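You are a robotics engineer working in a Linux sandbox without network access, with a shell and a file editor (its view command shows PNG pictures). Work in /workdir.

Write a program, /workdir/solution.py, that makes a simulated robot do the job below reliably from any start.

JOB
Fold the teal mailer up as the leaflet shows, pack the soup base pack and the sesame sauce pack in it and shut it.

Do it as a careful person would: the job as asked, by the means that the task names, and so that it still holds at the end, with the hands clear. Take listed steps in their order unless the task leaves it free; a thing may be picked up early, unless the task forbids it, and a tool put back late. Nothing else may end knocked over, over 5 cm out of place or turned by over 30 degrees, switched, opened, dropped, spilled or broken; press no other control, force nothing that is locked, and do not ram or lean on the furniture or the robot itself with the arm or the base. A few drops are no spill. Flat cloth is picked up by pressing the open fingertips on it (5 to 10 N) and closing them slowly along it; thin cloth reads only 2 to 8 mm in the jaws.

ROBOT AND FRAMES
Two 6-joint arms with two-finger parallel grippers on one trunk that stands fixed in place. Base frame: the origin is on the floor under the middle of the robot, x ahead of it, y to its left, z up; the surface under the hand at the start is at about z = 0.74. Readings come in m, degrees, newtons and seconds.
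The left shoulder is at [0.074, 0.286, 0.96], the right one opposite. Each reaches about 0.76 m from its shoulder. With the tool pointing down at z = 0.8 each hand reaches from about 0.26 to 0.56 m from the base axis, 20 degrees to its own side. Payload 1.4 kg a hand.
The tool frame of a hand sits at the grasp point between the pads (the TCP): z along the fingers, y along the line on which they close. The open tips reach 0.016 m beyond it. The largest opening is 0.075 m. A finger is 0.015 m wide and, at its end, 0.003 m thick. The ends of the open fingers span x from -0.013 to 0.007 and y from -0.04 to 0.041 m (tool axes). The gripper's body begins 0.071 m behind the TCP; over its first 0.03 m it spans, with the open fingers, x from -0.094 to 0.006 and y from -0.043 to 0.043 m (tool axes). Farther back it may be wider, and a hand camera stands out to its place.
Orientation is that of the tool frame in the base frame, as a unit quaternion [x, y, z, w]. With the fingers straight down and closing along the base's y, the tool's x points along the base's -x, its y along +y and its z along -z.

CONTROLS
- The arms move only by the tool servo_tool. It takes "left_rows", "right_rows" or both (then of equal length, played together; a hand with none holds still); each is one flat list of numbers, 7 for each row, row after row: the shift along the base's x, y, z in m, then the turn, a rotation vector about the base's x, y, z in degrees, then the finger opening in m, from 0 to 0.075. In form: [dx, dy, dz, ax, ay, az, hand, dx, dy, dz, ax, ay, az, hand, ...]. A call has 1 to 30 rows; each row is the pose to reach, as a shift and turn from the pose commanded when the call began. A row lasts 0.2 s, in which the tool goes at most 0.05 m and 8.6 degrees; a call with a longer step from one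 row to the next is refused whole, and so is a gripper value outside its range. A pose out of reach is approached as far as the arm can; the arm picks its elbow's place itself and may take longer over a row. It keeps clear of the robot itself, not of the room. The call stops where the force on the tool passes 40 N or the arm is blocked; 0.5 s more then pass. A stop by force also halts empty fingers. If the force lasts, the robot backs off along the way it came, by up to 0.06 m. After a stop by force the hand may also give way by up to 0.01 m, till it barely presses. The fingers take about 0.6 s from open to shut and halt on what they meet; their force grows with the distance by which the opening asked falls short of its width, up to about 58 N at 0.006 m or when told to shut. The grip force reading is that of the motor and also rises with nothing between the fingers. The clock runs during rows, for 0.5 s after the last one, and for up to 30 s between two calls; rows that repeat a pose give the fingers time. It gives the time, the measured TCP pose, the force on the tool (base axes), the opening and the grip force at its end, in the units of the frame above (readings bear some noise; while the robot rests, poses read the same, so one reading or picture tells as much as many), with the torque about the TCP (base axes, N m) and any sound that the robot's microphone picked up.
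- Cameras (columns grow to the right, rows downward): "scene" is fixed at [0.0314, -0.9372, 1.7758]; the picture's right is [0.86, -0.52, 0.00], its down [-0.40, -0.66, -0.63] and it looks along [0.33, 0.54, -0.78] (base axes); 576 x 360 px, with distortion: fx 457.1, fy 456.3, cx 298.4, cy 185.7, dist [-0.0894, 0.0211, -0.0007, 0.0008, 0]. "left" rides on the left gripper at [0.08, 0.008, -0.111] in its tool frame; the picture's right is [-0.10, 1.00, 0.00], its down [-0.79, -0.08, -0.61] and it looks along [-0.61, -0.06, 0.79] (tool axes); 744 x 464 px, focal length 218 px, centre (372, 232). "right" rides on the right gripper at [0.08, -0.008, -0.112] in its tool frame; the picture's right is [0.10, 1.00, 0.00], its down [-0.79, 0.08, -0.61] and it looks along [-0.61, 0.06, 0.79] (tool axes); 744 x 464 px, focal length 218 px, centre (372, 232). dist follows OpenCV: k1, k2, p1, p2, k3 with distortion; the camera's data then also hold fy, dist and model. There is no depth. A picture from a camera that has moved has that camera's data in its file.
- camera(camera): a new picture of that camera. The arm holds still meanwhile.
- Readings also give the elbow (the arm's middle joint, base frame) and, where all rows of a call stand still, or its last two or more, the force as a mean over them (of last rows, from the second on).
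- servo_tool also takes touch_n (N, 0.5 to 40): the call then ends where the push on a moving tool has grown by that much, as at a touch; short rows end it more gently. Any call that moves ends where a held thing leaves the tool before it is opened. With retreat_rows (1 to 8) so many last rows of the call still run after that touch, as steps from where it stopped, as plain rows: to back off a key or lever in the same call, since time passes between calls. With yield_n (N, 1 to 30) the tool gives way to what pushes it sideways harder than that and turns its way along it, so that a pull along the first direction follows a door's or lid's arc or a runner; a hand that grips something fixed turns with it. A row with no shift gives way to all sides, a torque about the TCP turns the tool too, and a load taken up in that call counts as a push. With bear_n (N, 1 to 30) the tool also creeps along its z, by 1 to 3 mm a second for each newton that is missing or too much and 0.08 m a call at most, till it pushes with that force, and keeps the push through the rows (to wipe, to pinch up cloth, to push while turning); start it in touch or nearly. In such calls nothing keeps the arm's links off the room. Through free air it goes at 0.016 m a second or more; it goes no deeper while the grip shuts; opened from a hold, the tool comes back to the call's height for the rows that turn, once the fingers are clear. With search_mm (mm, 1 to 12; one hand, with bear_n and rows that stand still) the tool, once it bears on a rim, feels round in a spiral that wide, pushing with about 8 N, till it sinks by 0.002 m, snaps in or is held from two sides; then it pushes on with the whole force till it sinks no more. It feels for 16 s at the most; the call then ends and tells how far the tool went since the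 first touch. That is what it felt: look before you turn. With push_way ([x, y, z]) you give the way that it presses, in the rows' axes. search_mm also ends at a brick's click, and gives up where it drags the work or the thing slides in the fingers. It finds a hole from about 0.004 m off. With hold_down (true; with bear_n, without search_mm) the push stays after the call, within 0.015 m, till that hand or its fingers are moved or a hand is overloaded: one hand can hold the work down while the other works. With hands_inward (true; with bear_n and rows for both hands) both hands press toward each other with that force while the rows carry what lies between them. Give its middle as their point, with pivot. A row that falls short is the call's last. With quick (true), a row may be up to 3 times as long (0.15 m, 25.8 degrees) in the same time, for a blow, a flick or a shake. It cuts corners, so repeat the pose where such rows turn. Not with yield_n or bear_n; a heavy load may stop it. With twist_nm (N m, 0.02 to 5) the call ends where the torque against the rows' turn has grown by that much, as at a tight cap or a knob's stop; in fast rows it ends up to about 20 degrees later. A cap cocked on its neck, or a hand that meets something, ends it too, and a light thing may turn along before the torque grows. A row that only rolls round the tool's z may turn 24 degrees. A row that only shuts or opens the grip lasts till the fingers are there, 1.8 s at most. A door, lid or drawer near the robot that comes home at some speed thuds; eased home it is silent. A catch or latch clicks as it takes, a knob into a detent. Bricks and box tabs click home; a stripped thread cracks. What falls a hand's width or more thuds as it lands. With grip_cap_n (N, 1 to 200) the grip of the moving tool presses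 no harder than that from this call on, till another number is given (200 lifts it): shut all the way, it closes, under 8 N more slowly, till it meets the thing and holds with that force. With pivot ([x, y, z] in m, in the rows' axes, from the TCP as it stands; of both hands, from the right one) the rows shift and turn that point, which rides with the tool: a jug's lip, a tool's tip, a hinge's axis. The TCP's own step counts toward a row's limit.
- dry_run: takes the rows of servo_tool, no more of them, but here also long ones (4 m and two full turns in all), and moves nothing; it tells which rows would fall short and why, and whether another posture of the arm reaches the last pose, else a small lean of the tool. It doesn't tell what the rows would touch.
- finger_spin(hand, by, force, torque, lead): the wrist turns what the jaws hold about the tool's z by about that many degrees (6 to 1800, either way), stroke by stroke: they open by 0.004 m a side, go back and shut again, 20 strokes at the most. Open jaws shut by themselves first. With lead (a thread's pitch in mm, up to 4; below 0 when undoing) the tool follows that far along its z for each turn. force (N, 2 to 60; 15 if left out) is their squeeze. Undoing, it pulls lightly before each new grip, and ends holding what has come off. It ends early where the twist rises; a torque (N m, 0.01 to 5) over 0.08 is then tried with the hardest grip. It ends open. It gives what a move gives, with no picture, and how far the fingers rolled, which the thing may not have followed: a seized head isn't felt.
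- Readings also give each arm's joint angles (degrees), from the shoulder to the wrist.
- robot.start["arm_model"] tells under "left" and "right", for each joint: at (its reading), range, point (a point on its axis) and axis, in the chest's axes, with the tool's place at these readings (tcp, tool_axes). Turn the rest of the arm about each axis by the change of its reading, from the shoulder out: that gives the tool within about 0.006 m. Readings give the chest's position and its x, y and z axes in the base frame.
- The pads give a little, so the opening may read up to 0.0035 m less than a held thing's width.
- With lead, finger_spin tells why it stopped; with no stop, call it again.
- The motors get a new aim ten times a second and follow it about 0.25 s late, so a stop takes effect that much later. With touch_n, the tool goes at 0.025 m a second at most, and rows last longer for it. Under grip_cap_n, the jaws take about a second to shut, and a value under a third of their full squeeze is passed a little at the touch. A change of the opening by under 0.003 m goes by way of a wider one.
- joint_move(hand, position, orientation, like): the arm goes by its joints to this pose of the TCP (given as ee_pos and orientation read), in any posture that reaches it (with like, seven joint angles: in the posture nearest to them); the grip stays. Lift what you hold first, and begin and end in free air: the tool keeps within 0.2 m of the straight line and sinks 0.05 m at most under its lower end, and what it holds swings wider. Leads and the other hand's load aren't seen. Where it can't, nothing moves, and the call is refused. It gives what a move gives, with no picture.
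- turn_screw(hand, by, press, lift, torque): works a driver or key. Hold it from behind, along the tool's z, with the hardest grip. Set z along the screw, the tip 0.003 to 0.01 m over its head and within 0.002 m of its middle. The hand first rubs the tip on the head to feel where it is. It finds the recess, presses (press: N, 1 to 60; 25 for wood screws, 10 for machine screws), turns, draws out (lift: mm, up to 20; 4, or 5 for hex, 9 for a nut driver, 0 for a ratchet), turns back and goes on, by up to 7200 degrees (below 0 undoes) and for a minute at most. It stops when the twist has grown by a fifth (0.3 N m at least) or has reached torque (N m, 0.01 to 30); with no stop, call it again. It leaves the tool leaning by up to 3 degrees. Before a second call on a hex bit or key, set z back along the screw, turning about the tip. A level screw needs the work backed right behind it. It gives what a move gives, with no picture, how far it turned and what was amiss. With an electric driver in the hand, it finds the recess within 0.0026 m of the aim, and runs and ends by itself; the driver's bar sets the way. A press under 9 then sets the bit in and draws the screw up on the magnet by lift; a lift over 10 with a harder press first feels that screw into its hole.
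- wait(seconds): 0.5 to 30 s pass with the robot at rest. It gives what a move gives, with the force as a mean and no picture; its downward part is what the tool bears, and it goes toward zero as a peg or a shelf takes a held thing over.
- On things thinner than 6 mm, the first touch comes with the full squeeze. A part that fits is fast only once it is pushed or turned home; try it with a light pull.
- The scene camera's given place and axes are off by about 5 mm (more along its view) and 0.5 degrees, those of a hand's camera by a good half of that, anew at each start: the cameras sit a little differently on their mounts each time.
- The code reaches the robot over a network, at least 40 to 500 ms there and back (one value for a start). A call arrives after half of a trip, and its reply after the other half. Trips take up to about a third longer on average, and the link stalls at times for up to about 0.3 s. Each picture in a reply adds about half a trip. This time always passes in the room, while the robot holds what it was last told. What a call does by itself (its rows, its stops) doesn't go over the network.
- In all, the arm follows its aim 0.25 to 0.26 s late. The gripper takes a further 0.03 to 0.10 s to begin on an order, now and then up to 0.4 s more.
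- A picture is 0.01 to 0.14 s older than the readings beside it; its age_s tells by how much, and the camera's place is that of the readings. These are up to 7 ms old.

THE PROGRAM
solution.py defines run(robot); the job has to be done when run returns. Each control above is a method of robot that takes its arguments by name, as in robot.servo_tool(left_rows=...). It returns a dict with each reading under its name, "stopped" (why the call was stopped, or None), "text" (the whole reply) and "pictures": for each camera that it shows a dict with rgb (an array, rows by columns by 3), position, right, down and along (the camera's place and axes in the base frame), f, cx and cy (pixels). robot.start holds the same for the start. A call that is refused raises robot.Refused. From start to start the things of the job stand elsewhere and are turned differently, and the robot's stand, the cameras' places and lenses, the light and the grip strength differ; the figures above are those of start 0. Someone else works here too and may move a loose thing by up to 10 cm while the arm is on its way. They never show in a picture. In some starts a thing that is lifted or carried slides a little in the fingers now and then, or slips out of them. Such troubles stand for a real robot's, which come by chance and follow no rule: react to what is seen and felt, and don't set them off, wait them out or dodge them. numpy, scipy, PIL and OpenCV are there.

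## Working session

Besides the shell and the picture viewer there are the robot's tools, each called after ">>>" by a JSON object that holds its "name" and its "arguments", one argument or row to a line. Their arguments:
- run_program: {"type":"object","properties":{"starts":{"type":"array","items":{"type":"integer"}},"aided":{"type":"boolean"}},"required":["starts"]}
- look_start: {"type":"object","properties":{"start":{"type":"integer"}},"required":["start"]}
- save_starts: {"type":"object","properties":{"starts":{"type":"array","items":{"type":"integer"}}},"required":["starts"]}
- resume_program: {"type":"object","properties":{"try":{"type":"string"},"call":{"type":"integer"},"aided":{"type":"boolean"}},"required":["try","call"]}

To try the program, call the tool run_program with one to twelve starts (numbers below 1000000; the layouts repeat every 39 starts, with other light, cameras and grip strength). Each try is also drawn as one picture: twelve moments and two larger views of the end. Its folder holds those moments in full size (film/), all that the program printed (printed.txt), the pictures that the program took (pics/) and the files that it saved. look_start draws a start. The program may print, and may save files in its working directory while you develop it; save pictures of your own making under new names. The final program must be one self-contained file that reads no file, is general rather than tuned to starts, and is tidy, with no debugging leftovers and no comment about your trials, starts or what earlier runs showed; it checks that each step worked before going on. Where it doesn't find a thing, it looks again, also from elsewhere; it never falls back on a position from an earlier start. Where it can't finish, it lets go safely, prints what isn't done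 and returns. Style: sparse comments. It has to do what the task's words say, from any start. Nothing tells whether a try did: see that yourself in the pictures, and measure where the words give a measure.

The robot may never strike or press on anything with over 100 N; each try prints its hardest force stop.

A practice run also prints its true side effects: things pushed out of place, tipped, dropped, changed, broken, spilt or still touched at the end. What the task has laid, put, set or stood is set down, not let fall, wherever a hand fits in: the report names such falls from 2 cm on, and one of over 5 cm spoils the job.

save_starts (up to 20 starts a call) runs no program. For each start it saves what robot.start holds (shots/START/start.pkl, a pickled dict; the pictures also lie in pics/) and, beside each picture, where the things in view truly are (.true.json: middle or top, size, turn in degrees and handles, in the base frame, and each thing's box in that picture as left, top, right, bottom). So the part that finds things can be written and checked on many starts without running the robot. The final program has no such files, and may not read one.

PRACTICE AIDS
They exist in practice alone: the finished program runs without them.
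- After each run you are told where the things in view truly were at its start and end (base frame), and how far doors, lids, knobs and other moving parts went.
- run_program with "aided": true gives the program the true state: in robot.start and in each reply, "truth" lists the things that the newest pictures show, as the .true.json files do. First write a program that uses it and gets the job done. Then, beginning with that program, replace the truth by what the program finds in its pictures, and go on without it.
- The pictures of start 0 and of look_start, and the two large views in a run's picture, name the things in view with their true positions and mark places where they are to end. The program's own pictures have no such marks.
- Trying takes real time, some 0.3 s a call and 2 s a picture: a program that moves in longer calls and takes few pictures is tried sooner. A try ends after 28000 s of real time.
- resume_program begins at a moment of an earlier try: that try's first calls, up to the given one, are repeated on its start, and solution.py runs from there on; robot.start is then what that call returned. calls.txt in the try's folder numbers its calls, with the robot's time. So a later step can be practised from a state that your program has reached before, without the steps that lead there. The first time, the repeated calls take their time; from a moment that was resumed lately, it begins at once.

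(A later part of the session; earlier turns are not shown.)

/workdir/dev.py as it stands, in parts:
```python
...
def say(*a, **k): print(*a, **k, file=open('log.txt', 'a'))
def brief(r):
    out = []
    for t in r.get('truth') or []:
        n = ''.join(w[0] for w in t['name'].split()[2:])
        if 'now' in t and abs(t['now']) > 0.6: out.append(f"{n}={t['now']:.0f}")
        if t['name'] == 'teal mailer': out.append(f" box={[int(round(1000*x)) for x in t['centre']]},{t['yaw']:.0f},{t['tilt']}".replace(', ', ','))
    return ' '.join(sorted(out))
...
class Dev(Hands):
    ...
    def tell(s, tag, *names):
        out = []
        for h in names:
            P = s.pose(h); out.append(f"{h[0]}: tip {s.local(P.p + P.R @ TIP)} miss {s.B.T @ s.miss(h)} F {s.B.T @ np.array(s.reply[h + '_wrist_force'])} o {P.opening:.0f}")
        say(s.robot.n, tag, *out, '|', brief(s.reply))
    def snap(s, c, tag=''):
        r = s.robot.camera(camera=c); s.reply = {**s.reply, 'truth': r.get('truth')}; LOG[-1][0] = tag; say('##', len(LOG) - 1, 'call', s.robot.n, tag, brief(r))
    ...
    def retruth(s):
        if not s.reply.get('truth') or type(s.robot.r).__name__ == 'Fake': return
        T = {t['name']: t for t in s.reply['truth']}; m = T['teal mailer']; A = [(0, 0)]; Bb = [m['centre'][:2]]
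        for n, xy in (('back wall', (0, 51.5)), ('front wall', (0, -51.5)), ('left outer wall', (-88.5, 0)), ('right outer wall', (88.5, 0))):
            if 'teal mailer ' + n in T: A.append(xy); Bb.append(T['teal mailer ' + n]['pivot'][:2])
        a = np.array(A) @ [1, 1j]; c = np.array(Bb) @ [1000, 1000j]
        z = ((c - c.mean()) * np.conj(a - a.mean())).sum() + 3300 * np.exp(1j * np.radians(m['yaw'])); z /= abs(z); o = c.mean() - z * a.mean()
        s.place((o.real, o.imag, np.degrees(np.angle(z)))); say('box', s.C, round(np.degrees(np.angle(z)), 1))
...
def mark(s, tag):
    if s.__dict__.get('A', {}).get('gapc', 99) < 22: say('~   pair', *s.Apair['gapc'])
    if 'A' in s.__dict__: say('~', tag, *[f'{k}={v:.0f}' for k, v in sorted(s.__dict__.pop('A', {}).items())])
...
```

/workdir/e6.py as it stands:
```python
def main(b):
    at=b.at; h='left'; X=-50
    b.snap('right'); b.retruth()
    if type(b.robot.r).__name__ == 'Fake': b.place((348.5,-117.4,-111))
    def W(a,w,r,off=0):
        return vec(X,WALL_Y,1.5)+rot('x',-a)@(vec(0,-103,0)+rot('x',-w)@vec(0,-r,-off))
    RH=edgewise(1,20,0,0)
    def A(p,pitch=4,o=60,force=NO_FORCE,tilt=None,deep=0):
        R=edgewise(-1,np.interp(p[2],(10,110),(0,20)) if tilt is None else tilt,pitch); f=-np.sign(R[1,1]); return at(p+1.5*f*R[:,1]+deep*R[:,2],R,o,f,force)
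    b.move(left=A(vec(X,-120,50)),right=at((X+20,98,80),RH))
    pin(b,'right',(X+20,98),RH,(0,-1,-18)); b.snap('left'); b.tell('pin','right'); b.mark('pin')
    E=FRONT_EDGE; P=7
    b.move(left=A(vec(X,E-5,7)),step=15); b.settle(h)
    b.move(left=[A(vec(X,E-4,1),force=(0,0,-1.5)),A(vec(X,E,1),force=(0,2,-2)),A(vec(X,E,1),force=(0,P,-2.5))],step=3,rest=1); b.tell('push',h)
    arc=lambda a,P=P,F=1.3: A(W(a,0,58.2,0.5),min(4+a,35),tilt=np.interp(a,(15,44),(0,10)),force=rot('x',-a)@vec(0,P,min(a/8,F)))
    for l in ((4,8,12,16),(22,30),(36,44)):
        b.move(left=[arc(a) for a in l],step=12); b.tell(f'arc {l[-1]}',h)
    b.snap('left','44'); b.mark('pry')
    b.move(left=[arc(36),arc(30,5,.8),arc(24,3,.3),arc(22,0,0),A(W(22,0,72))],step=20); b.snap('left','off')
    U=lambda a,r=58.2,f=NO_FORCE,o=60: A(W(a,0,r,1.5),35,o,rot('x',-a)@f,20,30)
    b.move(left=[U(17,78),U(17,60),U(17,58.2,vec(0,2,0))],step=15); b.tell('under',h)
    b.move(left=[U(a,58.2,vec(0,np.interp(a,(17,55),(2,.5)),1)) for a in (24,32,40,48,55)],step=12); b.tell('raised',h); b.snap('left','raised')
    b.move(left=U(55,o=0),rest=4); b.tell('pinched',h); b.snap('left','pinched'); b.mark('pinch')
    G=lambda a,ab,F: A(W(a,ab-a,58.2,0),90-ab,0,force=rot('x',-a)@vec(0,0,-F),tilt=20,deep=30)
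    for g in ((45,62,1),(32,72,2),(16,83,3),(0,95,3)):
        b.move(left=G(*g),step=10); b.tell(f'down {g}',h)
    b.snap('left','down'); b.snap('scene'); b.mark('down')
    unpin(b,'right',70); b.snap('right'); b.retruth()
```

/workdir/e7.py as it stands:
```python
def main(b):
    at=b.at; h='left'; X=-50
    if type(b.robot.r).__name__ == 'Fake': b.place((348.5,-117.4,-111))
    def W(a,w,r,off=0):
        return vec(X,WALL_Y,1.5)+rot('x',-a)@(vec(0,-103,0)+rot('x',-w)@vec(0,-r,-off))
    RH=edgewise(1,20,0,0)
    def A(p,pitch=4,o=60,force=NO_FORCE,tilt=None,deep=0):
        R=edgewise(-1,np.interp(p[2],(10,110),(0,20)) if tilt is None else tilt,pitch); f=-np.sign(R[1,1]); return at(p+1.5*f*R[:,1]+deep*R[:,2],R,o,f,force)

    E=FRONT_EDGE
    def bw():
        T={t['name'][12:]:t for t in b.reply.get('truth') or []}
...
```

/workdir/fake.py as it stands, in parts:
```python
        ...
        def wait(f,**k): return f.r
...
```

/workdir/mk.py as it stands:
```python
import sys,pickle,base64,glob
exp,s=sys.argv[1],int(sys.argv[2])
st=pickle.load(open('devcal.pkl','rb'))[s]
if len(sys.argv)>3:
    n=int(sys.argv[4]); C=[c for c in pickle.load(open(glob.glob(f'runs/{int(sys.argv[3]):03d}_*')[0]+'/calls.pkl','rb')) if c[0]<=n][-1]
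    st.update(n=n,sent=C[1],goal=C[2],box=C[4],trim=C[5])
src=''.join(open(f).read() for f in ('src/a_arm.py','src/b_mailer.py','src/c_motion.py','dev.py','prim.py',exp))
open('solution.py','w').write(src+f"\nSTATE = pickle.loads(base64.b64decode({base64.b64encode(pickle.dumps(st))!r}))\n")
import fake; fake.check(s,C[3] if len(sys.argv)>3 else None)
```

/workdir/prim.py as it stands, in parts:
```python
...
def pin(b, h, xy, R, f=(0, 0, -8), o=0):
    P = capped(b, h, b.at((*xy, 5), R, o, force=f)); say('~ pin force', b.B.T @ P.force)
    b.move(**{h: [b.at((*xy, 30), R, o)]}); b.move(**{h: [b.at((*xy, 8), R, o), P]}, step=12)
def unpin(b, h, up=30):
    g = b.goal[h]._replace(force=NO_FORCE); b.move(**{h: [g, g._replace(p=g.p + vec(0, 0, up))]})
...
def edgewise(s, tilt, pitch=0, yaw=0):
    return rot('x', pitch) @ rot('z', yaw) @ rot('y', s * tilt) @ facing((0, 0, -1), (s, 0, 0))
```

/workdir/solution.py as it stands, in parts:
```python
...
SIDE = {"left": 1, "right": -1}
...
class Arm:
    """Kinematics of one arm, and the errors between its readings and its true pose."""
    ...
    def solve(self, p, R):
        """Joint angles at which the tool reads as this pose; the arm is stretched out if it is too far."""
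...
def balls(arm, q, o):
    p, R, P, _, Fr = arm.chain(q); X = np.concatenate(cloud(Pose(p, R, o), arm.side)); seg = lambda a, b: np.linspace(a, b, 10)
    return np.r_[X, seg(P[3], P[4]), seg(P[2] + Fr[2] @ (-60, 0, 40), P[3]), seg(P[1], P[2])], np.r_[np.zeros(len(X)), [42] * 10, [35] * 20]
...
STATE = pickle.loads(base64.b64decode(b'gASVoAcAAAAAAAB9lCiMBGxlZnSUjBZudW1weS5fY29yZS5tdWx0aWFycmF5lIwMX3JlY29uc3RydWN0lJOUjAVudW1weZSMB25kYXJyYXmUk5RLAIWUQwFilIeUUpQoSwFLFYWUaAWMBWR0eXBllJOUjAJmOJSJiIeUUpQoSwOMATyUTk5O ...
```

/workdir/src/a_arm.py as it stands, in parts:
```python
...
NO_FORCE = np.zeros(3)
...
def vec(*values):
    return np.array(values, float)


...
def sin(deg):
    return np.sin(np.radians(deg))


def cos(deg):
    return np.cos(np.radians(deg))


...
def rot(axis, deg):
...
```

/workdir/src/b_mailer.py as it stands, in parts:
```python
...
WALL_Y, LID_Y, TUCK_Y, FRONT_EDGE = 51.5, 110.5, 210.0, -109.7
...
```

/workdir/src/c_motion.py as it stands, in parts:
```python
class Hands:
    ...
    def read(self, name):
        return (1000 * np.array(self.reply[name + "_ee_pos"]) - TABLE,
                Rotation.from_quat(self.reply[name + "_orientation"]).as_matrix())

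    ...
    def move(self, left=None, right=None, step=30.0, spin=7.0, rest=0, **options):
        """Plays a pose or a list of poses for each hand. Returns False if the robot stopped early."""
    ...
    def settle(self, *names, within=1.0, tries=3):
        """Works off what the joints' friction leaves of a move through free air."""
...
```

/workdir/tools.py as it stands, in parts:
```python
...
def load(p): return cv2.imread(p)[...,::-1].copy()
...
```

```bash
cd /workdir; ./ll 0 1
```

```text
## 0 call 17 box=[350,-117,753],-111,13 bw=12 fw=5
17 12.7 5.1 [-3.5 0.4 -1.1] [-3.6 -1.4 -7.8]
18 0.2 0.0 [1.9 28.2 46.4] [1.2 19.7 -0.5]Traceback (most recent call last):
  File "/workdir/show.py", line 8, in <module>
    t,c,r=L[i][:3]; im=r['pictures'][c]['rgb']
          ~^^^
IndexError: list index out of range
```

```bash
cd /workdir; python3 - <<'E'
s=open('e6.py').read()
head=s[:s.index("    b.move(left=A(vec(X,-120,50))")].replace("    b.snap('right'); b.retruth()\n","")
open('e7.py','w').write(head+"""
    E=FRONT_EDGE
    def bw():
        T={t['name'][12:]:t for t in b.reply.get('truth') or []}
        return T['back wall']['now'] if 'back wall' in T else 0
    for P,p0,dp,top,step in ((7,4,1,12,12),(10,4,1,12,12),(7,0,0,12,12),(7,15,1,12,12),(7,4,1,7,12),(5,4,1,12,12),(9,4,.7,34,20)):
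        b.move(left=[A(vec(X,E-12,40),p0),A(vec(X,E-5,7),p0)],step=15); b.settle(h)
        b.move(left=[A(vec(X,E-4,1),p0,force=(0,0,-1.5)),A(vec(X,E,1),p0,force=(0,2,-2)),A(vec(X,E,1),p0,force=(0,P,-2.5))],step=3,rest=1)
        arc=lambda a,P=P: A(W(a,0,58.2,0.5),p0+dp*a,tilt=0,force=rot('x',-a)@vec(0,P,min(a/8,1.3)))
        b.move(left=[arc(a) for a in np.linspace(0,top,1+int(np.ceil(top*2.9/step)))[1:]],step=30); L=[bw()]
        for k in range(8):
            if L[-1]<1: break
            b.reply=b.robot.wait(seconds=1); L.append(bw())
        say(b.robot.n,P,p0,dp,top,L,brief(b.reply))
        b.move(left=[arc(top,0),A(W(top,0,80))])
""")
E
python3 mk.py e7.py 38 33 10
```

```text
fake ok
```

>>> {"name": "resume_program", "arguments": {
  "try": "runs/033_start38",
  "call": 10,
  "aided": true
}}

```text
start 38: the program ran to its end; ended at 163 s after 92 calls; force stops 0; side effects: kit box back is still touched; picture: runs/035_start38/film.png
truly, at the start (base frame, m): teal mailer middle [0.376, -0.141, 0.741], turned -92.0 degrees; soup base pack middle [0.367, 0.159, 0.748], turned 19.0 degrees; teal mailer inside top [0.38, -0.141, 0.743], turned -92.0 degrees; sesame sauce pack middle [0.517, 0.159, 0.748], turned 48.0 degrees; teal mailer right front ear middle [0.292, -0.245, 0.741], turned to -0.0 degrees (shut 90.0, open 0.0); teal mailer right outer wall middle [0.371, -0.259, 0.741], turned to -0.0 degrees (shut 90.0, open 0.0); teal mailer front wall middle [0.295, -0.137, 0.741], turned to 0.0 degrees (shut 90.0, open 0.0); teal mailer right wall top middle [0.37, -0.291, 0.741], turned to -0.0 degrees (shut 90.0, open 0.0); teal mailer right inner wall middle [0.368, -0.323, 0.741], turned to -0.0 degrees (shut 90.0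, open 0.0); teal mailer right back ear middle [0.451, -0.251, 0.741], turned to 0.0 degrees (shut 90.0, open 0.0); teal mailer back wall middle [0.457, -0.144, 0.741], turned to -0.0 degrees (shut 90.0, open 0.0); teal mailer left front ear middle [0.301, -0.03, 0.741], turned to -0.0 degrees (shut 90.0, open 0.0); teal mailer left outer wall middle [0.381, -0.023, 0.741], turned to -0.0 degrees (shut 90.0, open 0.0); teal mailer right lid wing middle [0.532, -0.246, 0.741], turned to 0.0 degrees (shut 90.0, open 0.0); teal mailer left back ear middle [0.46, -0.036, 0.741], turned to 0.0 degrees (shut 90.0, open 0.0); teal mailer lid middle [0.536, -0.147, 0.741], turned to -0.0 degrees (shut 90.0, open 0.0)
truly, at the end (base frame, m): teal mailer middle [0.357, -0.116, 0.749], turned -113.0 degrees; soup base pack middle [0.367, 0.159, 0.748], turned 19.0 degrees; teal mailer inside top [0.361, -0.118, 0.749], turned -113.0 degrees; sesame sauce pack middle [0.517, 0.159, 0.748], turned 48.0 degrees; teal mailer back wall middle [0.432, -0.148, 0.741], turned to 7.8 degrees (shut 90.0, open 0.0); teal mailer lid middle [0.504, -0.179, 0.742], turned to 0.5 degrees (shut 90.0, open 0.0); teal mailer left back ear middle [0.472, -0.048, 0.742], turned to 0.2 degrees (shut 90.0, open 0.0); teal mailer left lid wing middle [0.543, -0.088, 0.742], turned to 0.4 degrees (shut 90.0, open 0.0); teal mailer front wall middle [0.284, -0.085, 0.76], turned to 0.5 degrees (shut 90.0, open 0.0); teal mailer left front ear middle [0.327, 0.013, 0.76], turned to -0.0 degrees (shut 90.0, open 0.0); teal mailer right back ear middle [0.388, -0.246, 0.742], turned to 0.2 degrees (shut 90.0, open 0.0); teal mailer left outer wall middle [0.403, -0.008, 0.749], turned to 0.8 degrees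 (shut 90.0, open 0.0); teal mailer right lid wing middle [0.466, -0.27, 0.742], turned to 0.2 degrees (shut 90.0, open 0.0); teal mailer tuck flap middle [0.574, -0.208, 0.742], turned to -0.0 degrees (shut 90.0, open 0.0); teal mailer left wall top middle [0.416, 0.023, 0.749], turned to -0.0 degrees (shut 90.0, open 0.0); teal mailer right outer wall middle [0.311, -0.225, 0.749], turned to 0.5 degrees (shut 90.0, open 0.0)
truly, parts that move: teal mailer right front ear turns from 90 (shut) to 0 (open) degrees: -0 at the start, -0 to -0 on the way, -0 at the end; teal mailer right outer wall turns from 90 (shut) to 0 (open) degrees: -0 at the start, -0 to 0.5 on the way, 0.5 at the end; teal mailer front wall turns from 90 (shut) to 0 (open) degrees: 0 at the start, 0 to 6.1 on the way, 0.5 at the end; teal mailer right wall top turns from 90 (shut) to 0 (open) degrees: -0 at the start, -0.1 to -0 on the way, -0 at the end; teal mailer right inner wall turns from 90 (shut) to 0 (open) degrees: -0 at the start, -0 to -0 on the way, 0 at the end; teal mailer right back ear turns from 90 (shut) to 0 (open) degrees: 0 at the start, 0 to 0.2 on the way, 0.2 at the end; teal mailer back wall turns from 90 (shut) to 0 (open) degrees: -0 at the start, -0 to 28.8 on the way, 7.8 at the end; teal mailer left front ear turns from 90 (shut) to 0 (open) degrees: -0 at the start, -0 to -0 on the way, -0 at the end
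```

```bash
cd /workdir; ./ll
```

```text
22 7 4 1 12 [10.0, 10.0, 10.0, 10.0, 10.0, 10.0, 10.1, 10.1, 10.1] box=[350,-117,751],-111,10 bw=10 fw=4
34 10 4 1 12 [10.6, 10.6, 10.6, 10.6, 10.6, 10.6, 10.6, 10.6, 10.6] box=[357,-117,751],-113,11 bw=11 fw=4
49 7 0 0 12 [9.6, 9.6, 9.6, 9.7, 9.7, 9.7, 9.7, 9.7, 9.7] box=[357,-117,751],-113,10 bw=10 fw=4
56 7 15 1 12 [0.1] box=[356,-116,742],-113,0 fw=1
71 7 4 1 7 [5.8, 5.8, 5.8, 5.8, 5.8, 5.8, 5.8, 5.8, 5.8] box=[357,-116,747],-113,6 bw=6 fw=2
86 5 4 1 12 [11.4, 11.6, 11.6, 11.6, 11.6, 11.6, 11.6, 11.6, 11.6] box=[358,-117,752],-113,12 bw=12 fw=4
101 9 4 0.7 34 [28.5, 28.7, 28.7, 28.8, 28.8, 28.8, 28.8, 28.8, 28.8] box=[363,-119,767],-113,29 bw=29 fw=6
```

```bash
cd /workdir; python3 - <<'E'
s=open('e6.py').read()
head=s[:s.index("    b.move(left=A(vec(X,-120,50))")].replace("    b.snap('right'); b.retruth()\n","")
open('e7.py','w').write(head+"""
    E=FRONT_EDGE; P=8.5
    b.move(left=A(vec(X,E-5,7)),step=15); b.settle(h)
    b.move(left=[A(vec(X,E-4,1),force=(0,0,-1.5)),A(vec(X,E,1),force=(0,2,-2)),A(vec(X,E,1),force=(0,P,-2.5))],step=3,rest=1); b.tell('push',h)
    arc=lambda a,P=P,F=1.3: A(W(a,0,58.2,0.5),4+.65*a,tilt=0,force=rot('x',-a)@vec(0,P,min(a/8,F)))
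    b.move(left=[arc(a) for a in range(7,43,7)]); b.tell(f'arc',h); b.mark('pry')
    b.move(left=[arc(32),arc(24,5,.8),arc(18,3,.3),arc(16,0,0),A(W(16,0,70))],step=20); b.snap('left','off'); b.retruth()
    U=lambda a,r=58.2,f=NO_FORCE,o=60: A(W(a,0,r,1.5),np.interp(a,(12,30),(18,35)),o,rot('x',-a)@f,np.interp(a,(12,30),(10,20)),28)
    b.move(left=[U(13,72),U(13,60),U(13,58.2,vec(0,4,0))],step=15); b.tell('under',h)
    b.move(left=[U(a,58.2,vec(0,np.interp(a,(17,55),(4,.5)),1)) for a in (18,24,32,40,48,55)],step=12); b.tell('raised',h); b.snap('left','raised')
    b.move(left=U(55,o=0),rest=4); b.tell('pinched',h); b.snap('left','pinched'); b.mark('pinch')
    G=lambda a,ab,F: A(W(a,ab-a,58.2,0),90-ab,0,force=rot('x',-a)@vec(0,0,-F),tilt=20,deep=28)
    for g in ((45,62,1),(32,72,2),(16,83,3),(0,95,3)):
        b.move(left=G(*g),step=10); b.tell(f'down {g}',h)
    b.snap('left','down'); b.snap('scene'); b.mark('down')
    unpin(b,'right',70); b.snap('right'); b.retruth()
""")
E
python3 mk.py e7.py 38 33 10
```

```text
~   pair [-22.  15.  43.] 0.0 [-24.  25.  45.] 0.0
~ pry gap=70 gapc=11 lbody=76 lcam=118 loff=-59 lslack=50 lx=199
~   pair [-23.  31. 172.] 0.0 [  3.  89. 171.] 42.0
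~ pinch gap=38 gapc=21 lbody=75 lcam=105 loff=-30 lslack=50 lx=186
~ down gap=49 gapc=37 lbody=99 lcam=102 loff=-21 lslack=46 lx=267
fake ok
```

>>> {"name": "resume_program", "arguments": {
  "try": "runs/033_start38",
  "call": 10,
  "aided": true
}}

```text
start 38: the program ran to its end; ended at 43 s after 15 calls; force stops 0; side effects: kit box back is still touched; picture: runs/036_start38/film.png
truly, at the start (base frame, m): teal mailer middle [0.376, -0.141, 0.741], turned -92.0 degrees; soup base pack middle [0.367, 0.159, 0.748], turned 19.0 degrees; teal mailer inside top [0.38, -0.141, 0.743], turned -92.0 degrees; sesame sauce pack middle [0.517, 0.159, 0.748], turned 48.0 degrees; teal mailer right front ear middle [0.292, -0.245, 0.741], turned to -0.0 degrees (shut 90.0, open 0.0); teal mailer right outer wall middle [0.371, -0.259, 0.741], turned to -0.0 degrees (shut 90.0, open 0.0); teal mailer front wall middle [0.295, -0.137, 0.741], turned to 0.0 degrees (shut 90.0, open 0.0); teal mailer right wall top middle [0.37, -0.291, 0.741], turned to -0.0 degrees (shut 90.0, open 0.0); teal mailer right inner wall middle [0.368, -0.323, 0.741], turned to -0.0 degrees (shut 90.0, open 0.0); teal mailer right back ear middle [0.451, -0.251, 0.741], turned to 0.0 degrees (shut 90.0, open 0.0); teal mailer back wall middle [0.457, -0.144, 0.741], turned to -0.0 degrees (shut 90.0, open 0.0); teal mailer left front ear middle [0.301, -0.03, 0.741], turned to -0.0 degrees (shut 90.0, open 0.0); teal mailer left outer wall middle [0.381, -0.023, 0.741], turned to -0.0 degrees (shut 90.0, open 0.0); teal mailer right lid wing middle [0.532, -0.246, 0.741], turned to 0.0 degrees (shut 90.0, open 0.0); teal mailer left back ear middle [0.46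, -0.036, 0.741], turned to 0.0 degrees (shut 90.0, open 0.0); teal mailer lid middle [0.536, -0.147, 0.741], turned to -0.0 degrees (shut 90.0, open 0.0)
truly, at the end (base frame, m): teal mailer middle [0.351, -0.116, 0.742], turned -112.0 degrees; soup base pack middle [0.367, 0.159, 0.748], turned 19.0 degrees; teal mailer inside top [0.354, -0.118, 0.743], turned -112.0 degrees; sesame sauce pack middle [0.517, 0.159, 0.748], turned 48.0 degrees; teal mailer back wall middle [0.426, -0.146, 0.741], turned to 0.3 degrees (shut 90.0, open 0.0); teal mailer front wall middle [0.276, -0.086, 0.742], turned to -0.3 degrees (shut 90.0, open 0.0); teal mailer lid middle [0.5, -0.176, 0.742], turned to 0.3 degrees (shut 90.0, open 0.0); teal mailer left front ear middle [0.317, 0.013, 0.742], turned to -0.0 degrees (shut 90.0, open 0.0); teal mailer left back ear middle [0.464, -0.046, 0.742], turned to 0.2 degrees (shut 90.0, open 0.0); teal mailer left outer wall middle [0.395, -0.007, 0.742], turned to 0.1 degrees (shut 90.0, open 0.0); teal mailer left lid wing middle [0.536, -0.084, 0.742], turned to 0.3 degrees (shut 90.0, open 0.0); teal mailer left wall top middle [0.407, 0.024, 0.742], turned to -0.0 degrees (shut 90.0, open 0.0); teal mailer right back ear middle [0.385, -0.245, 0.742], turned to 0.1 degrees (shut 90.0, open 0.0); teal mailer right lid wing middle [0.463, -0.267, 0.742], turned to 0.1 degrees (shut 90.0, open 0.0); teal mailer tuck flap middle [0.57, -0.204, 0.742], turned to -0.0 degrees (shut 90.0, open 0.0); teal mailer left inner wall middle [0.419, 0.054, 0.742], turned to -0.0 degrees (shut 90.0, open 0.0)
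truly, parts that move: teal mailer right front ear turns from 90 (shut) to 0 (open) degrees: -0 at the start, -0 to -0 on the way, -0 at the end; teal mailer right outer wall turns from 90 (shut) to 0 (open) degrees: -0 at the start, -0 to 0.1 on the way, 0 at the end; teal mailer front wall turns from 90 (shut) to 0 (open) degrees: 0 at the start, -0.3 to 0 on the way, -0.3 at the end; teal mailer right wall top turns from 90 (shut) to 0 (open) degrees: -0 at the start, -0 to -0 on the way, -0 at the end; teal mailer right inner wall turns from 90 (shut) to 0 (open) degrees: -0 at the start, -0 to -0 on the way, -0 at the end; teal mailer right back ear turns from 90 (shut) to 0 (open) degrees: 0 at the start, 0 to 0.1 on the way, 0.1 at the end; teal mailer back wall turns from 90 (shut) to 0 (open) degrees: -0 at the start, -0 to 0.3 on the way, 0.3 at the end; teal mailer left front ear turns from 90 (shut) to 0 (open) degrees: -0 at the start, -0 to -0 on the way, -0 at the end
```

```bash
cd /workdir; ./ll 0 1 2 3 4 5
```

```text
13 push l: tip [-52.7 -81.1 1.2] miss [-2.7 -1.4 -1.9] F [-1.5 -9.3 1.9] o 61 | box=[349,-117,742],-111,0
14 arc l: tip [-49.9 -27.4 119.1] miss [0.1 15.6 -5.5] F [1.7 0.9 -0.5] o 60 | box=[351,-116,742],-112,0
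## 0 call 16 off box=[351,-116,742],-112,0
box [350.9 -116.1 0. ] -111.6
17 under l: tip [-42.1 -47.3 31.5] miss [2.8 21.3 11.5] F [2.7 2.1 -0.5] o 60 | box=[351,-116,742],-112,0
18 raised l: tip [-40.3 2.7 134.3] miss [0.2 5.2 5.9] F [-2.9 -2.3 -0.6] o 60 | box=[351,-116,742],-112,0
## 1 call 19 raised box=[351,-116,742],-112,0
20 pinched l: tip [-42.6 -30.9 103.4] miss [-2.2 -3.8 -7.7] F [-0.1 1.6 -1.4] o 0 | box=[351,-116,742],-112,0
## 2 call 21 pinched box=[351,-116,742],-112,0
22 down (45, 62, 1) l: tip [-42. -44.7 94.8] miss [-1.6 -8.4 -7.7] F [1.2 0.7 0.1] o 0 | box=[351,-116,742],-112,0
23 down (32, 72, 2) l: tip [-46.9 -61.5 73.4] miss [-6.5 -15.8 -13. ] F [-2.4 -5. -0.1] o 0 | box=[351,-116,742],-112,0
24 down (16, 83, 3) l: tip [-49.6 -67.8 49. ] miss [-9.2 -16.4 -12.6] F [-1.2 -2.6 0.3] o 0 | box=[351,-116,742],-112,0
 !! 25 ['left hand out of reach, approached as far as the arm can: row 3 (row 3: the arm would meet the other arm; short by 0.007 m and 2.0 degrees)']
EXC
stoppedTraceback (most recent call last):
  File "/workdir/show.py", line 8, in <module>
    t,c,r=L[i][:3]; im=r['pictures'][c]['rgb']
          ~^^^
IndexError: list index out of range
```

```bash
cd /workdir; cat > e7.py <<'E'
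def main(b):
    at=b.at; h='left'; X=-50; E=FRONT_EDGE
    unpin(b,'right'); RH=edgewise(1,20,0,0)
    pin(b,'right',(X+25,42),RH,(0,-1,-18)); b.mark('pin')
    def A(p,pitch,yaw,tilt,force=NO_FORCE):
        R=rot('z',yaw)@edgewise(-1,tilt,pitch); f=-np.sign(R[1,1]); return at(p+1.5*f*R[:,1],R,40,f,force)
    def ang():
        T={t['name'][12:]:t for t in b.reply.get('truth') or []}
        return T['front wall']['now'] if 'front wall' in T else 0
    for P,p0,yaw,tilt,dn in ((4,4,0,0,2.5),(4,0,0,0,2.5),(4,8,0,0,2.5),(4,4,5,0,2.5),(4,4,-5,0,2.5),(4,4,0,8,2.5),(4,4,0,-8,2.5),(4,4,0,0,6),(6.5,4,0,0,2.5),(6.5,4,0,0,6),(6.5,4,5,0,6),(6.5,4,-5,0,6),(2.5,4,0,0,4)):
        o=(max(p0,4.5) if 0 else p0,yaw,tilt)
        b.move(left=[A(vec(X,E-12,25),*o),A(vec(X,E-5,7),*o)],step=15); b.settle(h)
        b.move(left=[A(vec(X,E-4,1),*o,(0,0,-1.5)),A(vec(X,E,1),*o,(0,2,-2)),A(vec(X,E,1),*o,(0,P,-2)),A(vec(X,E,1),*o,(0,P,-dn))],step=3,rest=1)
        arc=lambda a,P=P: A(vec(X,-WALL_Y-58.2*cos(a),1+58.2*sin(a)),p0+.65*a,yaw,tilt,rot('x',-a)@vec(0,P,a*.33*(P>0)))
        L=[]
        for a in range(2,17):
            b.move(left=arc(a)); L.append(ang())
            if L[-1]<max(L)-1 or L[-1]>10: break
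        say(b.robot.n,(P,p0,yaw,tilt,dn),max(L),len(L),L[-1])
        b.move(left=[arc(5,0),A(vec(X,E-12,25),*o)])
    b.mark('x'); b.tell('end')
E
python3 mk.py e7.py 38 33 10
```

```text
~ pin force [  0.  -1. -18.]
~ pin gap=40 gapc=27 rbody=75 rcam=77 roff=-62 rslack=53 rx=328
~   pair [-34. -23.  81.] 0.0 [-34. -22.  80.] 0.0
~ x gap=36 gapc=1 lbody=61 lcam=101 loff=-65 lslack=40 lx=180
fake ok
```

```bash
cd /workdir; sed -i 's/RH=edgewise(1,20,0,0)/RH=edgewise(1,10,-15,0)/; s/(X+25,42),RH,(0,-1,-18)/(X+45,44),RH,(0,-1,-18)/; s/R,40,f,force/R,66,f,force/; s/p0+.65\*a/p0/; s/(4,0,0,0,2.5),//; s/X=-50/X=-60/' e7.py; python3 mk.py e7.py 38 33 10
```

```text
~ pin force [  0.  -1. -18.]
~ pin gap=65 gapc=68 rbody=65 rcam=77 roff=-62 rslack=32 rx=360
~   pair [-45.  19.  53.] 0.0 [-44.  20.  53.] 0.0
~ x gap=39 gapc=2 lbody=62 lcam=102 loff=-67 lslack=40 lx=190
fake ok
```

```bash
cd /workdir; sed -i 's/RH=edgewise(1,10,-15,0)/RH=edgewise(1,12,-27,0)/; s/(X+45,44),RH,(0,-1,-18)/(X+55,46),RH,(0,0,-18)/; s/6\.5,4/6,4/g' e7.py; python3 mk.py e7.py 38 33 10
```

```text
~ pin force [  0.   0. -18.]
~ pin gap=84 gapc=82 rbody=50 rcam=72 roff=-62 rslack=19 rx=374
~ x gap=57 gapc=38 lbody=62 lcam=102 loff=-64 lslack=40 lx=190
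fake ok
```

>>> {"name": "resume_program", "arguments": {
  "try": "runs/033_start38",
  "call": 10,
  "aided": true
}}

```text
start 38: the program ran to its end; ended at 262 s after 244 calls; force stops 0; side effects: kit box is still touched; picture: runs/037_start38/film.png
truly, at the start (base frame, m): teal mailer middle [0.376, -0.141, 0.741], turned -92.0 degrees; soup base pack middle [0.367, 0.159, 0.748], turned 19.0 degrees; teal mailer inside top [0.38, -0.141, 0.743], turned -92.0 degrees; sesame sauce pack middle [0.517, 0.159, 0.748], turned 48.0 degrees; teal mailer right front ear middle [0.292, -0.245, 0.741], turned to -0.0 degrees (shut 90.0, open 0.0); teal mailer right outer wall middle [0.371, -0.259, 0.741], turned to -0.0 degrees (shut 90.0, open 0.0); teal mailer front wall middle [0.295, -0.137, 0.741], turned to 0.0 degrees (shut 90.0, open 0.0); teal mailer right wall top middle [0.37, -0.291, 0.741], turned to -0.0 degrees (shut 90.0, open 0.0); teal mailer right inner wall middle [0.368, -0.323, 0.741], turned to -0.0 degrees (shut 90.0, open 0.0); teal mailer right back ear middle [0.451, -0.251, 0.741], turned to 0.0 degrees (shut 90.0, open 0.0); teal mailer back wall middle [0.457, -0.144, 0.741], turned to -0.0 degrees (shut 90.0, open 0.0); teal mailer left front ear middle [0.301, -0.03, 0.741], turned to -0.0 degrees (shut 90.0, open 0.0); teal mailer left outer wall middle [0.381, -0.023, 0.741], turned to -0.0 degrees (shut 90.0, open 0.0); teal mailer right lid wing middle [0.532, -0.246, 0.741], turned to 0.0 degrees (shut 90.0, open 0.0); teal mailer left back ear middle [0.46, -0.036, 0.741], turned to 0.0 degrees (shut 90.0, open 0.0); teal mailer lid middle [0.536, -0.147, 0.741], turned to -0.0 degrees (shut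 90.0, open 0.0)
truly, at the end (base frame, m): teal mailer middle [0.357, -0.117, 0.741], turned -115.0 degrees; soup base pack middle [0.367, 0.159, 0.748], turned 19.0 degrees; teal mailer inside top [0.361, -0.118, 0.743], turned -115.0 degrees; sesame sauce pack middle [0.517, 0.159, 0.748], turned 48.0 degrees; teal mailer back wall middle [0.431, -0.15, 0.741], turned to 0.1 degrees (shut 90.0, open 0.0); teal mailer front wall middle [0.284, -0.083, 0.742], turned to 0.7 degrees (shut 90.0, open 0.0); teal mailer left front ear middle [0.33, 0.014, 0.742], turned to 0.1 degrees (shut 90.0, open 0.0); teal mailer lid middle [0.503, -0.183, 0.742], turned to 0.3 degrees (shut 90.0, open 0.0); teal mailer left back ear middle [0.474, -0.052, 0.742], turned to 0.2 degrees (shut 90.0, open 0.0); teal mailer right back ear middle [0.385, -0.247, 0.742], turned to 0.1 degrees (shut 90.0, open 0.0); teal mailer left outer wall middle [0.407, -0.009, 0.742], turned to 0.5 degrees (shut 90.0, open 0.0); teal mailer right outer wall middle [0.308, -0.224, 0.742], turned to 0.7 degrees (shut 90.0, open 0.0); teal mailer left lid wing middle [0.544, -0.094, 0.742], turned to 0.1 degrees (shut 90.0, open 0.0); teal mailer left wall top middle [0.42, 0.021, 0.742], turned to -0.1 degrees (shut 90.0, open 0.0); teal mailer right lid wing middle [0.462, -0.273, 0.742], turned to 0.1 degrees (shut 90.0, open 0.0); teal mailer right wall top middle [0.294, -0.254, 0.742], turned to -0.1 degrees (shut 90.0, open 0.0)
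truly, parts that move: teal mailer right front ear turns from 90 (shut) to 0 (open) degrees: -0 at the start, -0 to 0.2 on the way, 0.2 at the end; teal mailer right outer wall turns from 90 (shut) to 0 (open) degrees: -0 at the start, -0 to 1.1 on the way, 0.7 at the end; teal mailer front wall turns from 90 (shut) to 0 (open) degrees: 0 at the start, -0.1 to 4.8 on the way, 0.7 at the end; teal mailer right wall top turns from 90 (shut) to 0 (open) degrees: -0 at the start, -0.1 to -0 on the way, -0.1 at the end; teal mailer right inner wall turns from 90 (shut) to 0 (open) degrees: -0 at the start, -0 to -0 on the way, -0 at the end; teal mailer right back ear turns from 90 (shut) to 0 (open) degrees: 0 at the start, 0 to 0.1 on the way, 0.1 at the end; teal mailer back wall turns from 90 (shut) to 0 (open) degrees: -0 at the start, -0 to 7.6 on the way, 0.1 at the end; teal mailer left front ear turns from 90 (shut) to 0 (open) degrees: -0 at the start, -0 to 0.1 on the way, 0.1 at the end
```

```bash
cd /workdir; ./ll
```

```text
~ pin force [0. 0. -18.]
31 (4, 4, 0, 0, 2.5) 4.1 15 4.1
52 (4, 8, 0, 0, 2.5) 4.2 15 4.2
73 (4, 4, 5, 0, 2.5) 4.2 15 4.2
94 (4, 4, -5, 0, 2.5) 4.8 15 4.8
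113 (4, 4, 0, 8, 2.5) 4.2 15 4.2
134 (4, 4, 0, -8, 2.5) 4.6 15 4.6
155 (4, 4, 0, 0, 6) 3.9 15 3.9
173 (6, 4, 0, 0, 2.5) 4.4 15 4.4
192 (6, 4, 0, 0, 6) 4.1 15 4.1
211 (6, 4, 5, 0, 6) 3.8 15 3.8
232 (6, 4, -5, 0, 6) 4.2 15 4.2
253 (2.5, 4, 0, 0, 4) 0.7 15 0.7
254 end | box=[357,-117,741],-115,0 fw=1 row=1
```

```bash
cd /workdir; python3 - <<'E'
s=open('e6.py').read()
head=s[:s.index("    b.move(left=A(vec(X,-120,50))")].replace("    b.snap('right'); b.retruth()\n","")
open('e7.py','w').write(head+"""
    E=FRONT_EDGE
    def ang(n):
        T={t['name'][12:]:t for t in b.reply.get('truth') or []}
        return T[n]['now'] if n in T else 0
    for P,dp in ((5,0),(6,-.5),(4,0),(7,-1)):
        b.move(left=[A(vec(X,E-12,40)),A(vec(X,E-5,7),5)],step=15); b.settle(h)
        b.move(left=[A(vec(X,E-4,1),5,force=(0,0,-1.5)),A(vec(X,E,1),5,force=(0,2,-2)),A(vec(X,E,1),5,force=(0,P,-2.5))],step=3,rest=1); b.tell('push',h)
        arc=lambda a,P=P,F=1.5: A(W(a,0,58.2,0.5),5+dp*a,tilt=0,force=rot('x',-a)@vec(0,P,min(a/8,F)))
        L=[]
        for a in (6,10,13,15,17,19,21,23,25,28,32,37,44):
            b.move(left=arc(a)); L.append((ang('back wall'),ang('front wall')))
            if L[-1][0]<max(L)[0]-1: break
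        say(P,dp,L); b.mark('pry')
        b.move(left=[arc(min(a,32)),arc(min(a,24),4,.8),arc(18,3,.3),arc(16,0,0),A(W(16,0,70))],step=20); b.snap('left','off'); b.retruth()
        if ang('back wall')>6 or not L[0][0]: break
    U=lambda a,r=58.2,f=NO_FORCE,o=60: A(W(a,0,r,1.5),np.interp(a,(12,30),(18,35)),o,rot('x',-a)@f,np.interp(a,(12,30),(10,20)),28)
    b.move(left=[U(13,72),U(13,60),U(13,58.2,vec(0,3,0))],step=15); b.tell('under',h)
    b.move(left=[U(a,58.2,vec(0,np.interp(a,(17,55),(2.5,.3)),1.3)) for a in (18,24,32,40,48,55)],step=12); b.tell('raised',h); b.snap('left','raised')
    b.move(left=U(55,o=0),rest=4); b.tell('pinched',h); b.snap('left','pinched'); b.mark('pinch')
    G=lambda a,ab,F: A(W(a,ab-a,58.2,0),90-ab,0,force=rot('x',-a)@vec(0,0,-F),tilt=20,deep=28)
    for g in ((45,62,1),(32,72,2),(16,83,3),(0,90,3)):
        b.move(left=G(*g),step=10); b.tell(f'down {g}',h)
    b.snap('left','down'); b.snap('scene'); b.mark('down')
    unpin(b,'right',70); b.snap('right'); b.retruth()
""")
E
python3 mk.py e7.py 38 33 10
```

```text
~   pair [  4.  31. 200.] 0.0 [  2.  89. 196.] 42.0
~ pry gap=26 gapc=17 lbody=75 lcam=118 loff=-38 lslack=31 lx=196
~   pair [-22.  33. 176.] 0.0 [  3.  89. 179.] 42.0
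~ pinch gap=35 gapc=19 lbody=75 lcam=105 loff=-31 lslack=35 lx=186
~ down gap=60 gapc=48 lbody=103 lcam=105 loff=-21 lslack=54 lx=257
fake ok
```

>>> {"name": "resume_program", "arguments": {
  "try": "runs/033_start38",
  "call": 10,
  "aided": true
}}

```text
start 38: the program ran to its end; ended at 46 s after 24 calls; force stops 0; side effects: kit box front is still touched; kit box back is still touched; picture: runs/038_start38/film.png
truly, at the start (base frame, m): teal mailer middle [0.376, -0.141, 0.741], turned -92.0 degrees; soup base pack middle [0.367, 0.159, 0.748], turned 19.0 degrees; teal mailer inside top [0.38, -0.141, 0.743], turned -92.0 degrees; sesame sauce pack middle [0.517, 0.159, 0.748], turned 48.0 degrees; teal mailer right front ear middle [0.292, -0.245, 0.741], turned to -0.0 degrees (shut 90.0, open 0.0); teal mailer right outer wall middle [0.371, -0.259, 0.741], turned to -0.0 degrees (shut 90.0, open 0.0); teal mailer front wall middle [0.295, -0.137, 0.741], turned to 0.0 degrees (shut 90.0, open 0.0); teal mailer right wall top middle [0.37, -0.291, 0.741], turned to -0.0 degrees (shut 90.0, open 0.0); teal mailer right inner wall middle [0.368, -0.323, 0.741], turned to -0.0 degrees (shut 90.0, open 0.0); teal mailer right back ear middle [0.451, -0.251, 0.741], turned to 0.0 degrees (shut 90.0, open 0.0); teal mailer back wall middle [0.457, -0.144, 0.741], turned to -0.0 degrees (shut 90.0, open 0.0); teal mailer left front ear middle [0.301, -0.03, 0.741], turned to -0.0 degrees (shut 90.0, open 0.0); teal mailer left outer wall middle [0.381, -0.023, 0.741], turned to -0.0 degrees (shut 90.0, open 0.0); teal mailer right lid wing middle [0.532, -0.246, 0.741], turned to 0.0 degrees (shut 90.0, open 0.0); teal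 mailer left back ear middle [0.46, -0.036, 0.741], turned to 0.0 degrees (shut 90.0, open 0.0); teal mailer lid middle [0.536, -0.147, 0.741], turned to -0.0 degrees (shut 90.0, open 0.0)
truly, at the end (base frame, m): teal mailer middle [0.35, -0.117, 0.753], turned -111.0 degrees; soup base pack middle [0.367, 0.159, 0.748], turned 19.0 degrees; teal mailer inside top [0.354, -0.119, 0.754], turned -111.0 degrees; sesame sauce pack middle [0.517, 0.159, 0.748], turned 48.0 degrees; teal mailer back wall middle [0.424, -0.146, 0.742], turned to 12.3 degrees (shut 90.0, open 0.0); teal mailer front wall middle [0.277, -0.09, 0.773], turned to 4.9 degrees (shut 90.0, open 0.0); teal mailer left front ear middle [0.316, 0.01, 0.773], turned to -0.0 degrees (shut 90.0, open 0.0); teal mailer lid middle [0.499, -0.174, 0.741], turned to 0.3 degrees (shut 90.0, open 0.0); teal mailer left back ear middle [0.461, -0.045, 0.742], turned to 0.2 degrees (shut 90.0, open 0.0); teal mailer left lid wing middle [0.534, -0.083, 0.742], turned to 0.3 degrees (shut 90.0, open 0.0); teal mailer left outer wall middle [0.392, -0.007, 0.753], turned to 0.1 degrees (shut 90.0, open 0.0); teal mailer right back ear middle [0.385, -0.246, 0.742], turned to 0.1 degrees (shut 90.0, open 0.0); teal mailer left wall top middle [0.404, 0.023, 0.753], turned to -0.0 degrees (shut 90.0, open 0.0); teal mailer right lid wing middle [0.463, -0.266, 0.742], turned to 0.1 degrees (shut 90.0, open 0.0); teal mailer tuck flap middle [0.569, -0.201, 0.742], turned to -0.0 degrees (shut 90.0, open 0.0); teal mailer left inner wall middle [0.415, 0.053, 0.753], turned to -0.0 degrees (shut 90.0, open 0.0)
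truly, parts that move: teal mailer right front ear turns from 90 (shut) to 0 (open) degrees: -0 at the start, -0 to -0 on the way, -0 at the end; teal mailer right outer wall turns from 90 (shut) to 0 (open) degrees: -0 at the start, -0 to 0.1 on the way, 0 at the end; teal mailer front wall turns from 90 (shut) to 0 (open) degrees: 0 at the start, 0 to 4.9 on the way, 4.9 at the end; teal mailer right wall top turns from 90 (shut) to 0 (open) degrees: -0 at the start, -0 to -0 on the way, -0 at the end; teal mailer right inner wall turns from 90 (shut) to 0 (open) degrees: -0 at the start, -0 to -0 on the way, -0 at the end; teal mailer right back ear turns from 90 (shut) to 0 (open) degrees: 0 at the start, 0 to 0.1 on the way, 0.1 at the end; teal mailer back wall turns from 90 (shut) to 0 (open) degrees: -0 at the start, -0 to 12.5 on the way, 12.3 at the end; teal mailer left front ear turns from 90 (shut) to 0 (open) degrees: -0 at the start, -0 to -0 on the way, -0 at the end
```

```bash
cd /workdir; ./ll -6 -5 -4 -3 -2 -1
```

```text
15 push l: tip [-51.5 -79.7 2.6] miss [-1.5 0.1 -1. ] F [-4. -7.3 1.8] o 60 | box=[348,-117,742],-111,0
5 0 [(3.8, 0.9), (7.1, 2.3), (9.6, 3.4), (10.9, 4.0), (12.5, 4.8), (0.1, 0.0)]
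## 0 call 23 off box=[348,-117,742],-111,0
box [348.4 -117.2 0. ] -110.8
28 push l: tip [-52.5 -80.1 2.2] miss [-2.5 -0.3 -1.5] F [-1.9 -6.5 2.2] o 61 | box=[348,-117,742],-111,0
 !! 34 ['left hand out of reach, approached as far as the arm can: row 1 (row 1: the arm would meet the other arm; short by 0.004 m and 1.0 degrees)']
EXC
stoppedTraceback (most recent call last):
  File "/workdir/show.py", line 8, in <module>
    t,c,r=L[i][:3]; im=r['pictures'][c]['rgb']
          ~^^^
IndexError: list index out of range
```

```bash
cd /workdir; sed -i 's/((5,0),(6,-.5),(4,0),(7,-1))/((6,.3),(6,.3),(8,.5),(8,.7))/' e7.py; python3 mk.py e7.py 38 38 23 | tail -1
```

```text
fake ok
```

>>> {"name": "resume_program", "arguments": {
  "try": "runs/038_start38",
  "call": 23,
  "aided": true
}}

```text
start 38: the program ran to its end; ended at 49 s after 15 calls; force stops 0; side effects: kit box front is still touched; kit box back is still touched; picture: runs/039_start38/film.png
truly, at the start (base frame, m): teal mailer middle [0.376, -0.141, 0.741], turned -92.0 degrees; soup base pack middle [0.367, 0.159, 0.748], turned 19.0 degrees; teal mailer inside top [0.38, -0.141, 0.743], turned -92.0 degrees; sesame sauce pack middle [0.517, 0.159, 0.748], turned 48.0 degrees; teal mailer right front ear middle [0.292, -0.245, 0.741], turned to -0.0 degrees (shut 90.0, open 0.0); teal mailer right outer wall middle [0.371, -0.259, 0.741], turned to -0.0 degrees (shut 90.0, open 0.0); teal mailer front wall middle [0.295, -0.137, 0.741], turned to 0.0 degrees (shut 90.0, open 0.0); teal mailer right wall top middle [0.37, -0.291, 0.741], turned to -0.0 degrees (shut 90.0, open 0.0); teal mailer right inner wall middle [0.368, -0.323, 0.741], turned to -0.0 degrees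 (shut 90.0, open 0.0); teal mailer right back ear middle [0.451, -0.251, 0.741], turned to 0.0 degrees (shut 90.0, open 0.0); teal mailer back wall middle [0.457, -0.144, 0.741], turned to -0.0 degrees (shut 90.0, open 0.0); teal mailer left front ear middle [0.301, -0.03, 0.741], turned to -0.0 degrees (shut 90.0, open 0.0); teal mailer left outer wall middle [0.381, -0.023, 0.741], turned to -0.0 degrees (shut 90.0, open 0.0); teal mailer right lid wing middle [0.532, -0.246, 0.741], turned to 0.0 degrees (shut 90.0, open 0.0); teal mailer left back ear middle [0.46, -0.036, 0.741], turned to 0.0 degrees (shut 90.0, open 0.0); teal mailer lid middle [0.536, -0.147, 0.741], turned to -0.0 degrees (shut 90.0, open 0.0)
truly, at the end (base frame, m): teal mailer middle [0.354, -0.119, 0.766], turned -111.0 degrees; soup base pack middle [0.367, 0.159, 0.748], turned 19.0 degrees; teal mailer inside top [0.358, -0.121, 0.765], turned -111.0 degrees; sesame sauce pack middle [0.517, 0.159, 0.748], turned 48.0 degrees; teal mailer back wall middle [0.424, -0.146, 0.742], turned to 27.1 degrees (shut 90.0, open 0.0); teal mailer front wall middle [0.289, -0.094, 0.806], turned to 6.3 degrees (shut 90.0, open 0.0); teal mailer left front ear middle [0.328, 0.006, 0.805], turned to -0.0 degrees (shut 90.0, open 0.0); teal mailer lid middle [0.499, -0.174, 0.741], turned to 0.5 degrees (shut 90.0, open 0.0); teal mailer left back ear middle [0.461, -0.045, 0.742], turned to 0.2 degrees (shut 90.0, open 0.0); teal mailer left lid wing middle [0.534, -0.083, 0.742], turned to 0.3 degrees (shut 90.0, open 0.0); teal mailer left outer wall middle [0.396, -0.009, 0.766], turned to 0.1 degrees (shut 90.0, open 0.0); teal mailer right back ear middle [0.385, -0.246, 0.742], turned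 to 0.1 degrees (shut 90.0, open 0.0); teal mailer right lid wing middle [0.463, -0.266, 0.742], turned to 0.1 degrees (shut 90.0, open 0.0); teal mailer tuck flap middle [0.569, -0.202, 0.742], turned to -0.0 degrees (shut 90.0, open 0.0); teal mailer left wall top middle [0.408, 0.022, 0.766], turned to -0.0 degrees (shut 90.0, open 0.0); teal mailer right front ear middle [0.251, -0.195, 0.805], turned to -0.0 degrees (shut 90.0, open 0.0)
truly, parts that move: teal mailer right front ear turns from 90 (shut) to 0 (open) degrees: -0 at the start, -0 to -0 on the way, -0 at the end; teal mailer right outer wall turns from 90 (shut) to 0 (open) degrees: -0 at the start, -0 to 0.1 on the way, 0 at the end; teal mailer front wall turns from 90 (shut) to 0 (open) degrees: 0 at the start, 0 to 6.3 on the way, 6.3 at the end; teal mailer right wall top turns from 90 (shut) to 0 (open) degrees: -0 at the start, -0 to -0 on the way, -0 at the end; teal mailer right inner wall turns from 90 (shut) to 0 (open) degrees: -0 at the start, -0 to -0 on the way, -0 at the end; teal mailer right back ear turns from 90 (shut) to 0 (open) degrees: 0 at the start, 0 to 0.1 on the way, 0.1 at the end; teal mailer back wall turns from 90 (shut) to 0 (open) degrees: -0 at the start, -0 to 27.1 on the way, 27.1 at the end; teal mailer left front ear turns from 90 (shut) to 0 (open) degrees: -0 at the start, -0 to -0 on the way, -0 at the end
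```

```bash
cd /workdir; ./ll -6 -5 -4 -3 -2 -1
```

```text
26 push l: tip [-51.1 -80.2 2.4] miss [-1.1 -0.4 -1.2] F [-0.3 -6.8 3.1] o 61 | box=[348,-117,742],-111,0
 !! 38 ['left hand out of reach, approached as far as the arm can: row 1 (row 1: the arm would meet the other arm; short by 0.009 m and 1.0 degrees)']
EXC
stoppedTraceback (most recent call last):
  File "/workdir/show.py", line 8, in <module>
    t,c,r=L[i][:3]; im=r['pictures'][c]['rgb']
          ~^^^
IndexError: list index out of range
```

```bash
cd /workdir; cat > m2.py <<'E'
import pickle,glob,runpy,sys
G=runpy.run_path('solution.py'); globals().update(G)
from scipy.spatial.distance import cdist
A={h:Arm(h) for h in SIDE}
for r in (30,32,36,38,39,33,35,37):
    C=pickle.load(open(glob.glob(f'runs/{r:03d}_*')[0]+'/calls.pkl','rb')); out=[]
    for n,s,g,rep,bx,_ in C:
        K={h:[balls(A[h],q,g[h][2]) for q in (A[h].solve(*s[h]),np.delete(np.array(rep[h+'_joint angles']),2))] for h in SIDE}
        A['left'].errors=STATE['left'][0]
        if n==C[-1][0] and r not in (33,35,37): break
        out.append((n,[round((cdist(X,Y)-rx[:,None]-ry).min()) for X,rx in K['left'] for Y,ry in K['right']]))
    print(r,'min ok (cc,ca,ac,aa)',np.min([o[1] for o in out],0),'last',out[-2:])
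E
python3 m2.py
```

```text
30 min ok (cc,ca,ac,aa) [49 49 49 48] last [(1, [60, 60, 60, 60]), (2, [49, 49, 49, 48])]
32 min ok (cc,ca,ac,aa) [ 9 28 24 31] last [(15, [15, 35, 49, 77]), (16, [22, 28, 24, 31])]
36 min ok (cc,ca,ac,aa) [11 33 21 33] last [(23, [81, 96, 83, 98]), (24, [76, 80, 77, 81])]
38 min ok (cc,ca,ac,aa) [18 39 37 56] last [(32, [20, 40, 48, 56]), (33, [18, 39, 48, 57])]
39 min ok (cc,ca,ac,aa) [25 45 60 77] last [(36, [43, 47, 60, 80]), (37, [40, 45, 61, 77])]
33 min ok (cc,ca,ac,aa) [23 50 58 71] last [(20, [73, 90, 74, 91]), (22, [81, 106, 81, 105])]
35 min ok (cc,ca,ac,aa) [ 3 33 48 68] last [(93, [51, 64, 70, 77]), (102, [74, 88, 75, 90])]
37 min ok (cc,ca,ac,aa) [35 28 55 52] last [(253, [53, 50, 55, 52]), (254, [91, 92, 91, 92])]
```

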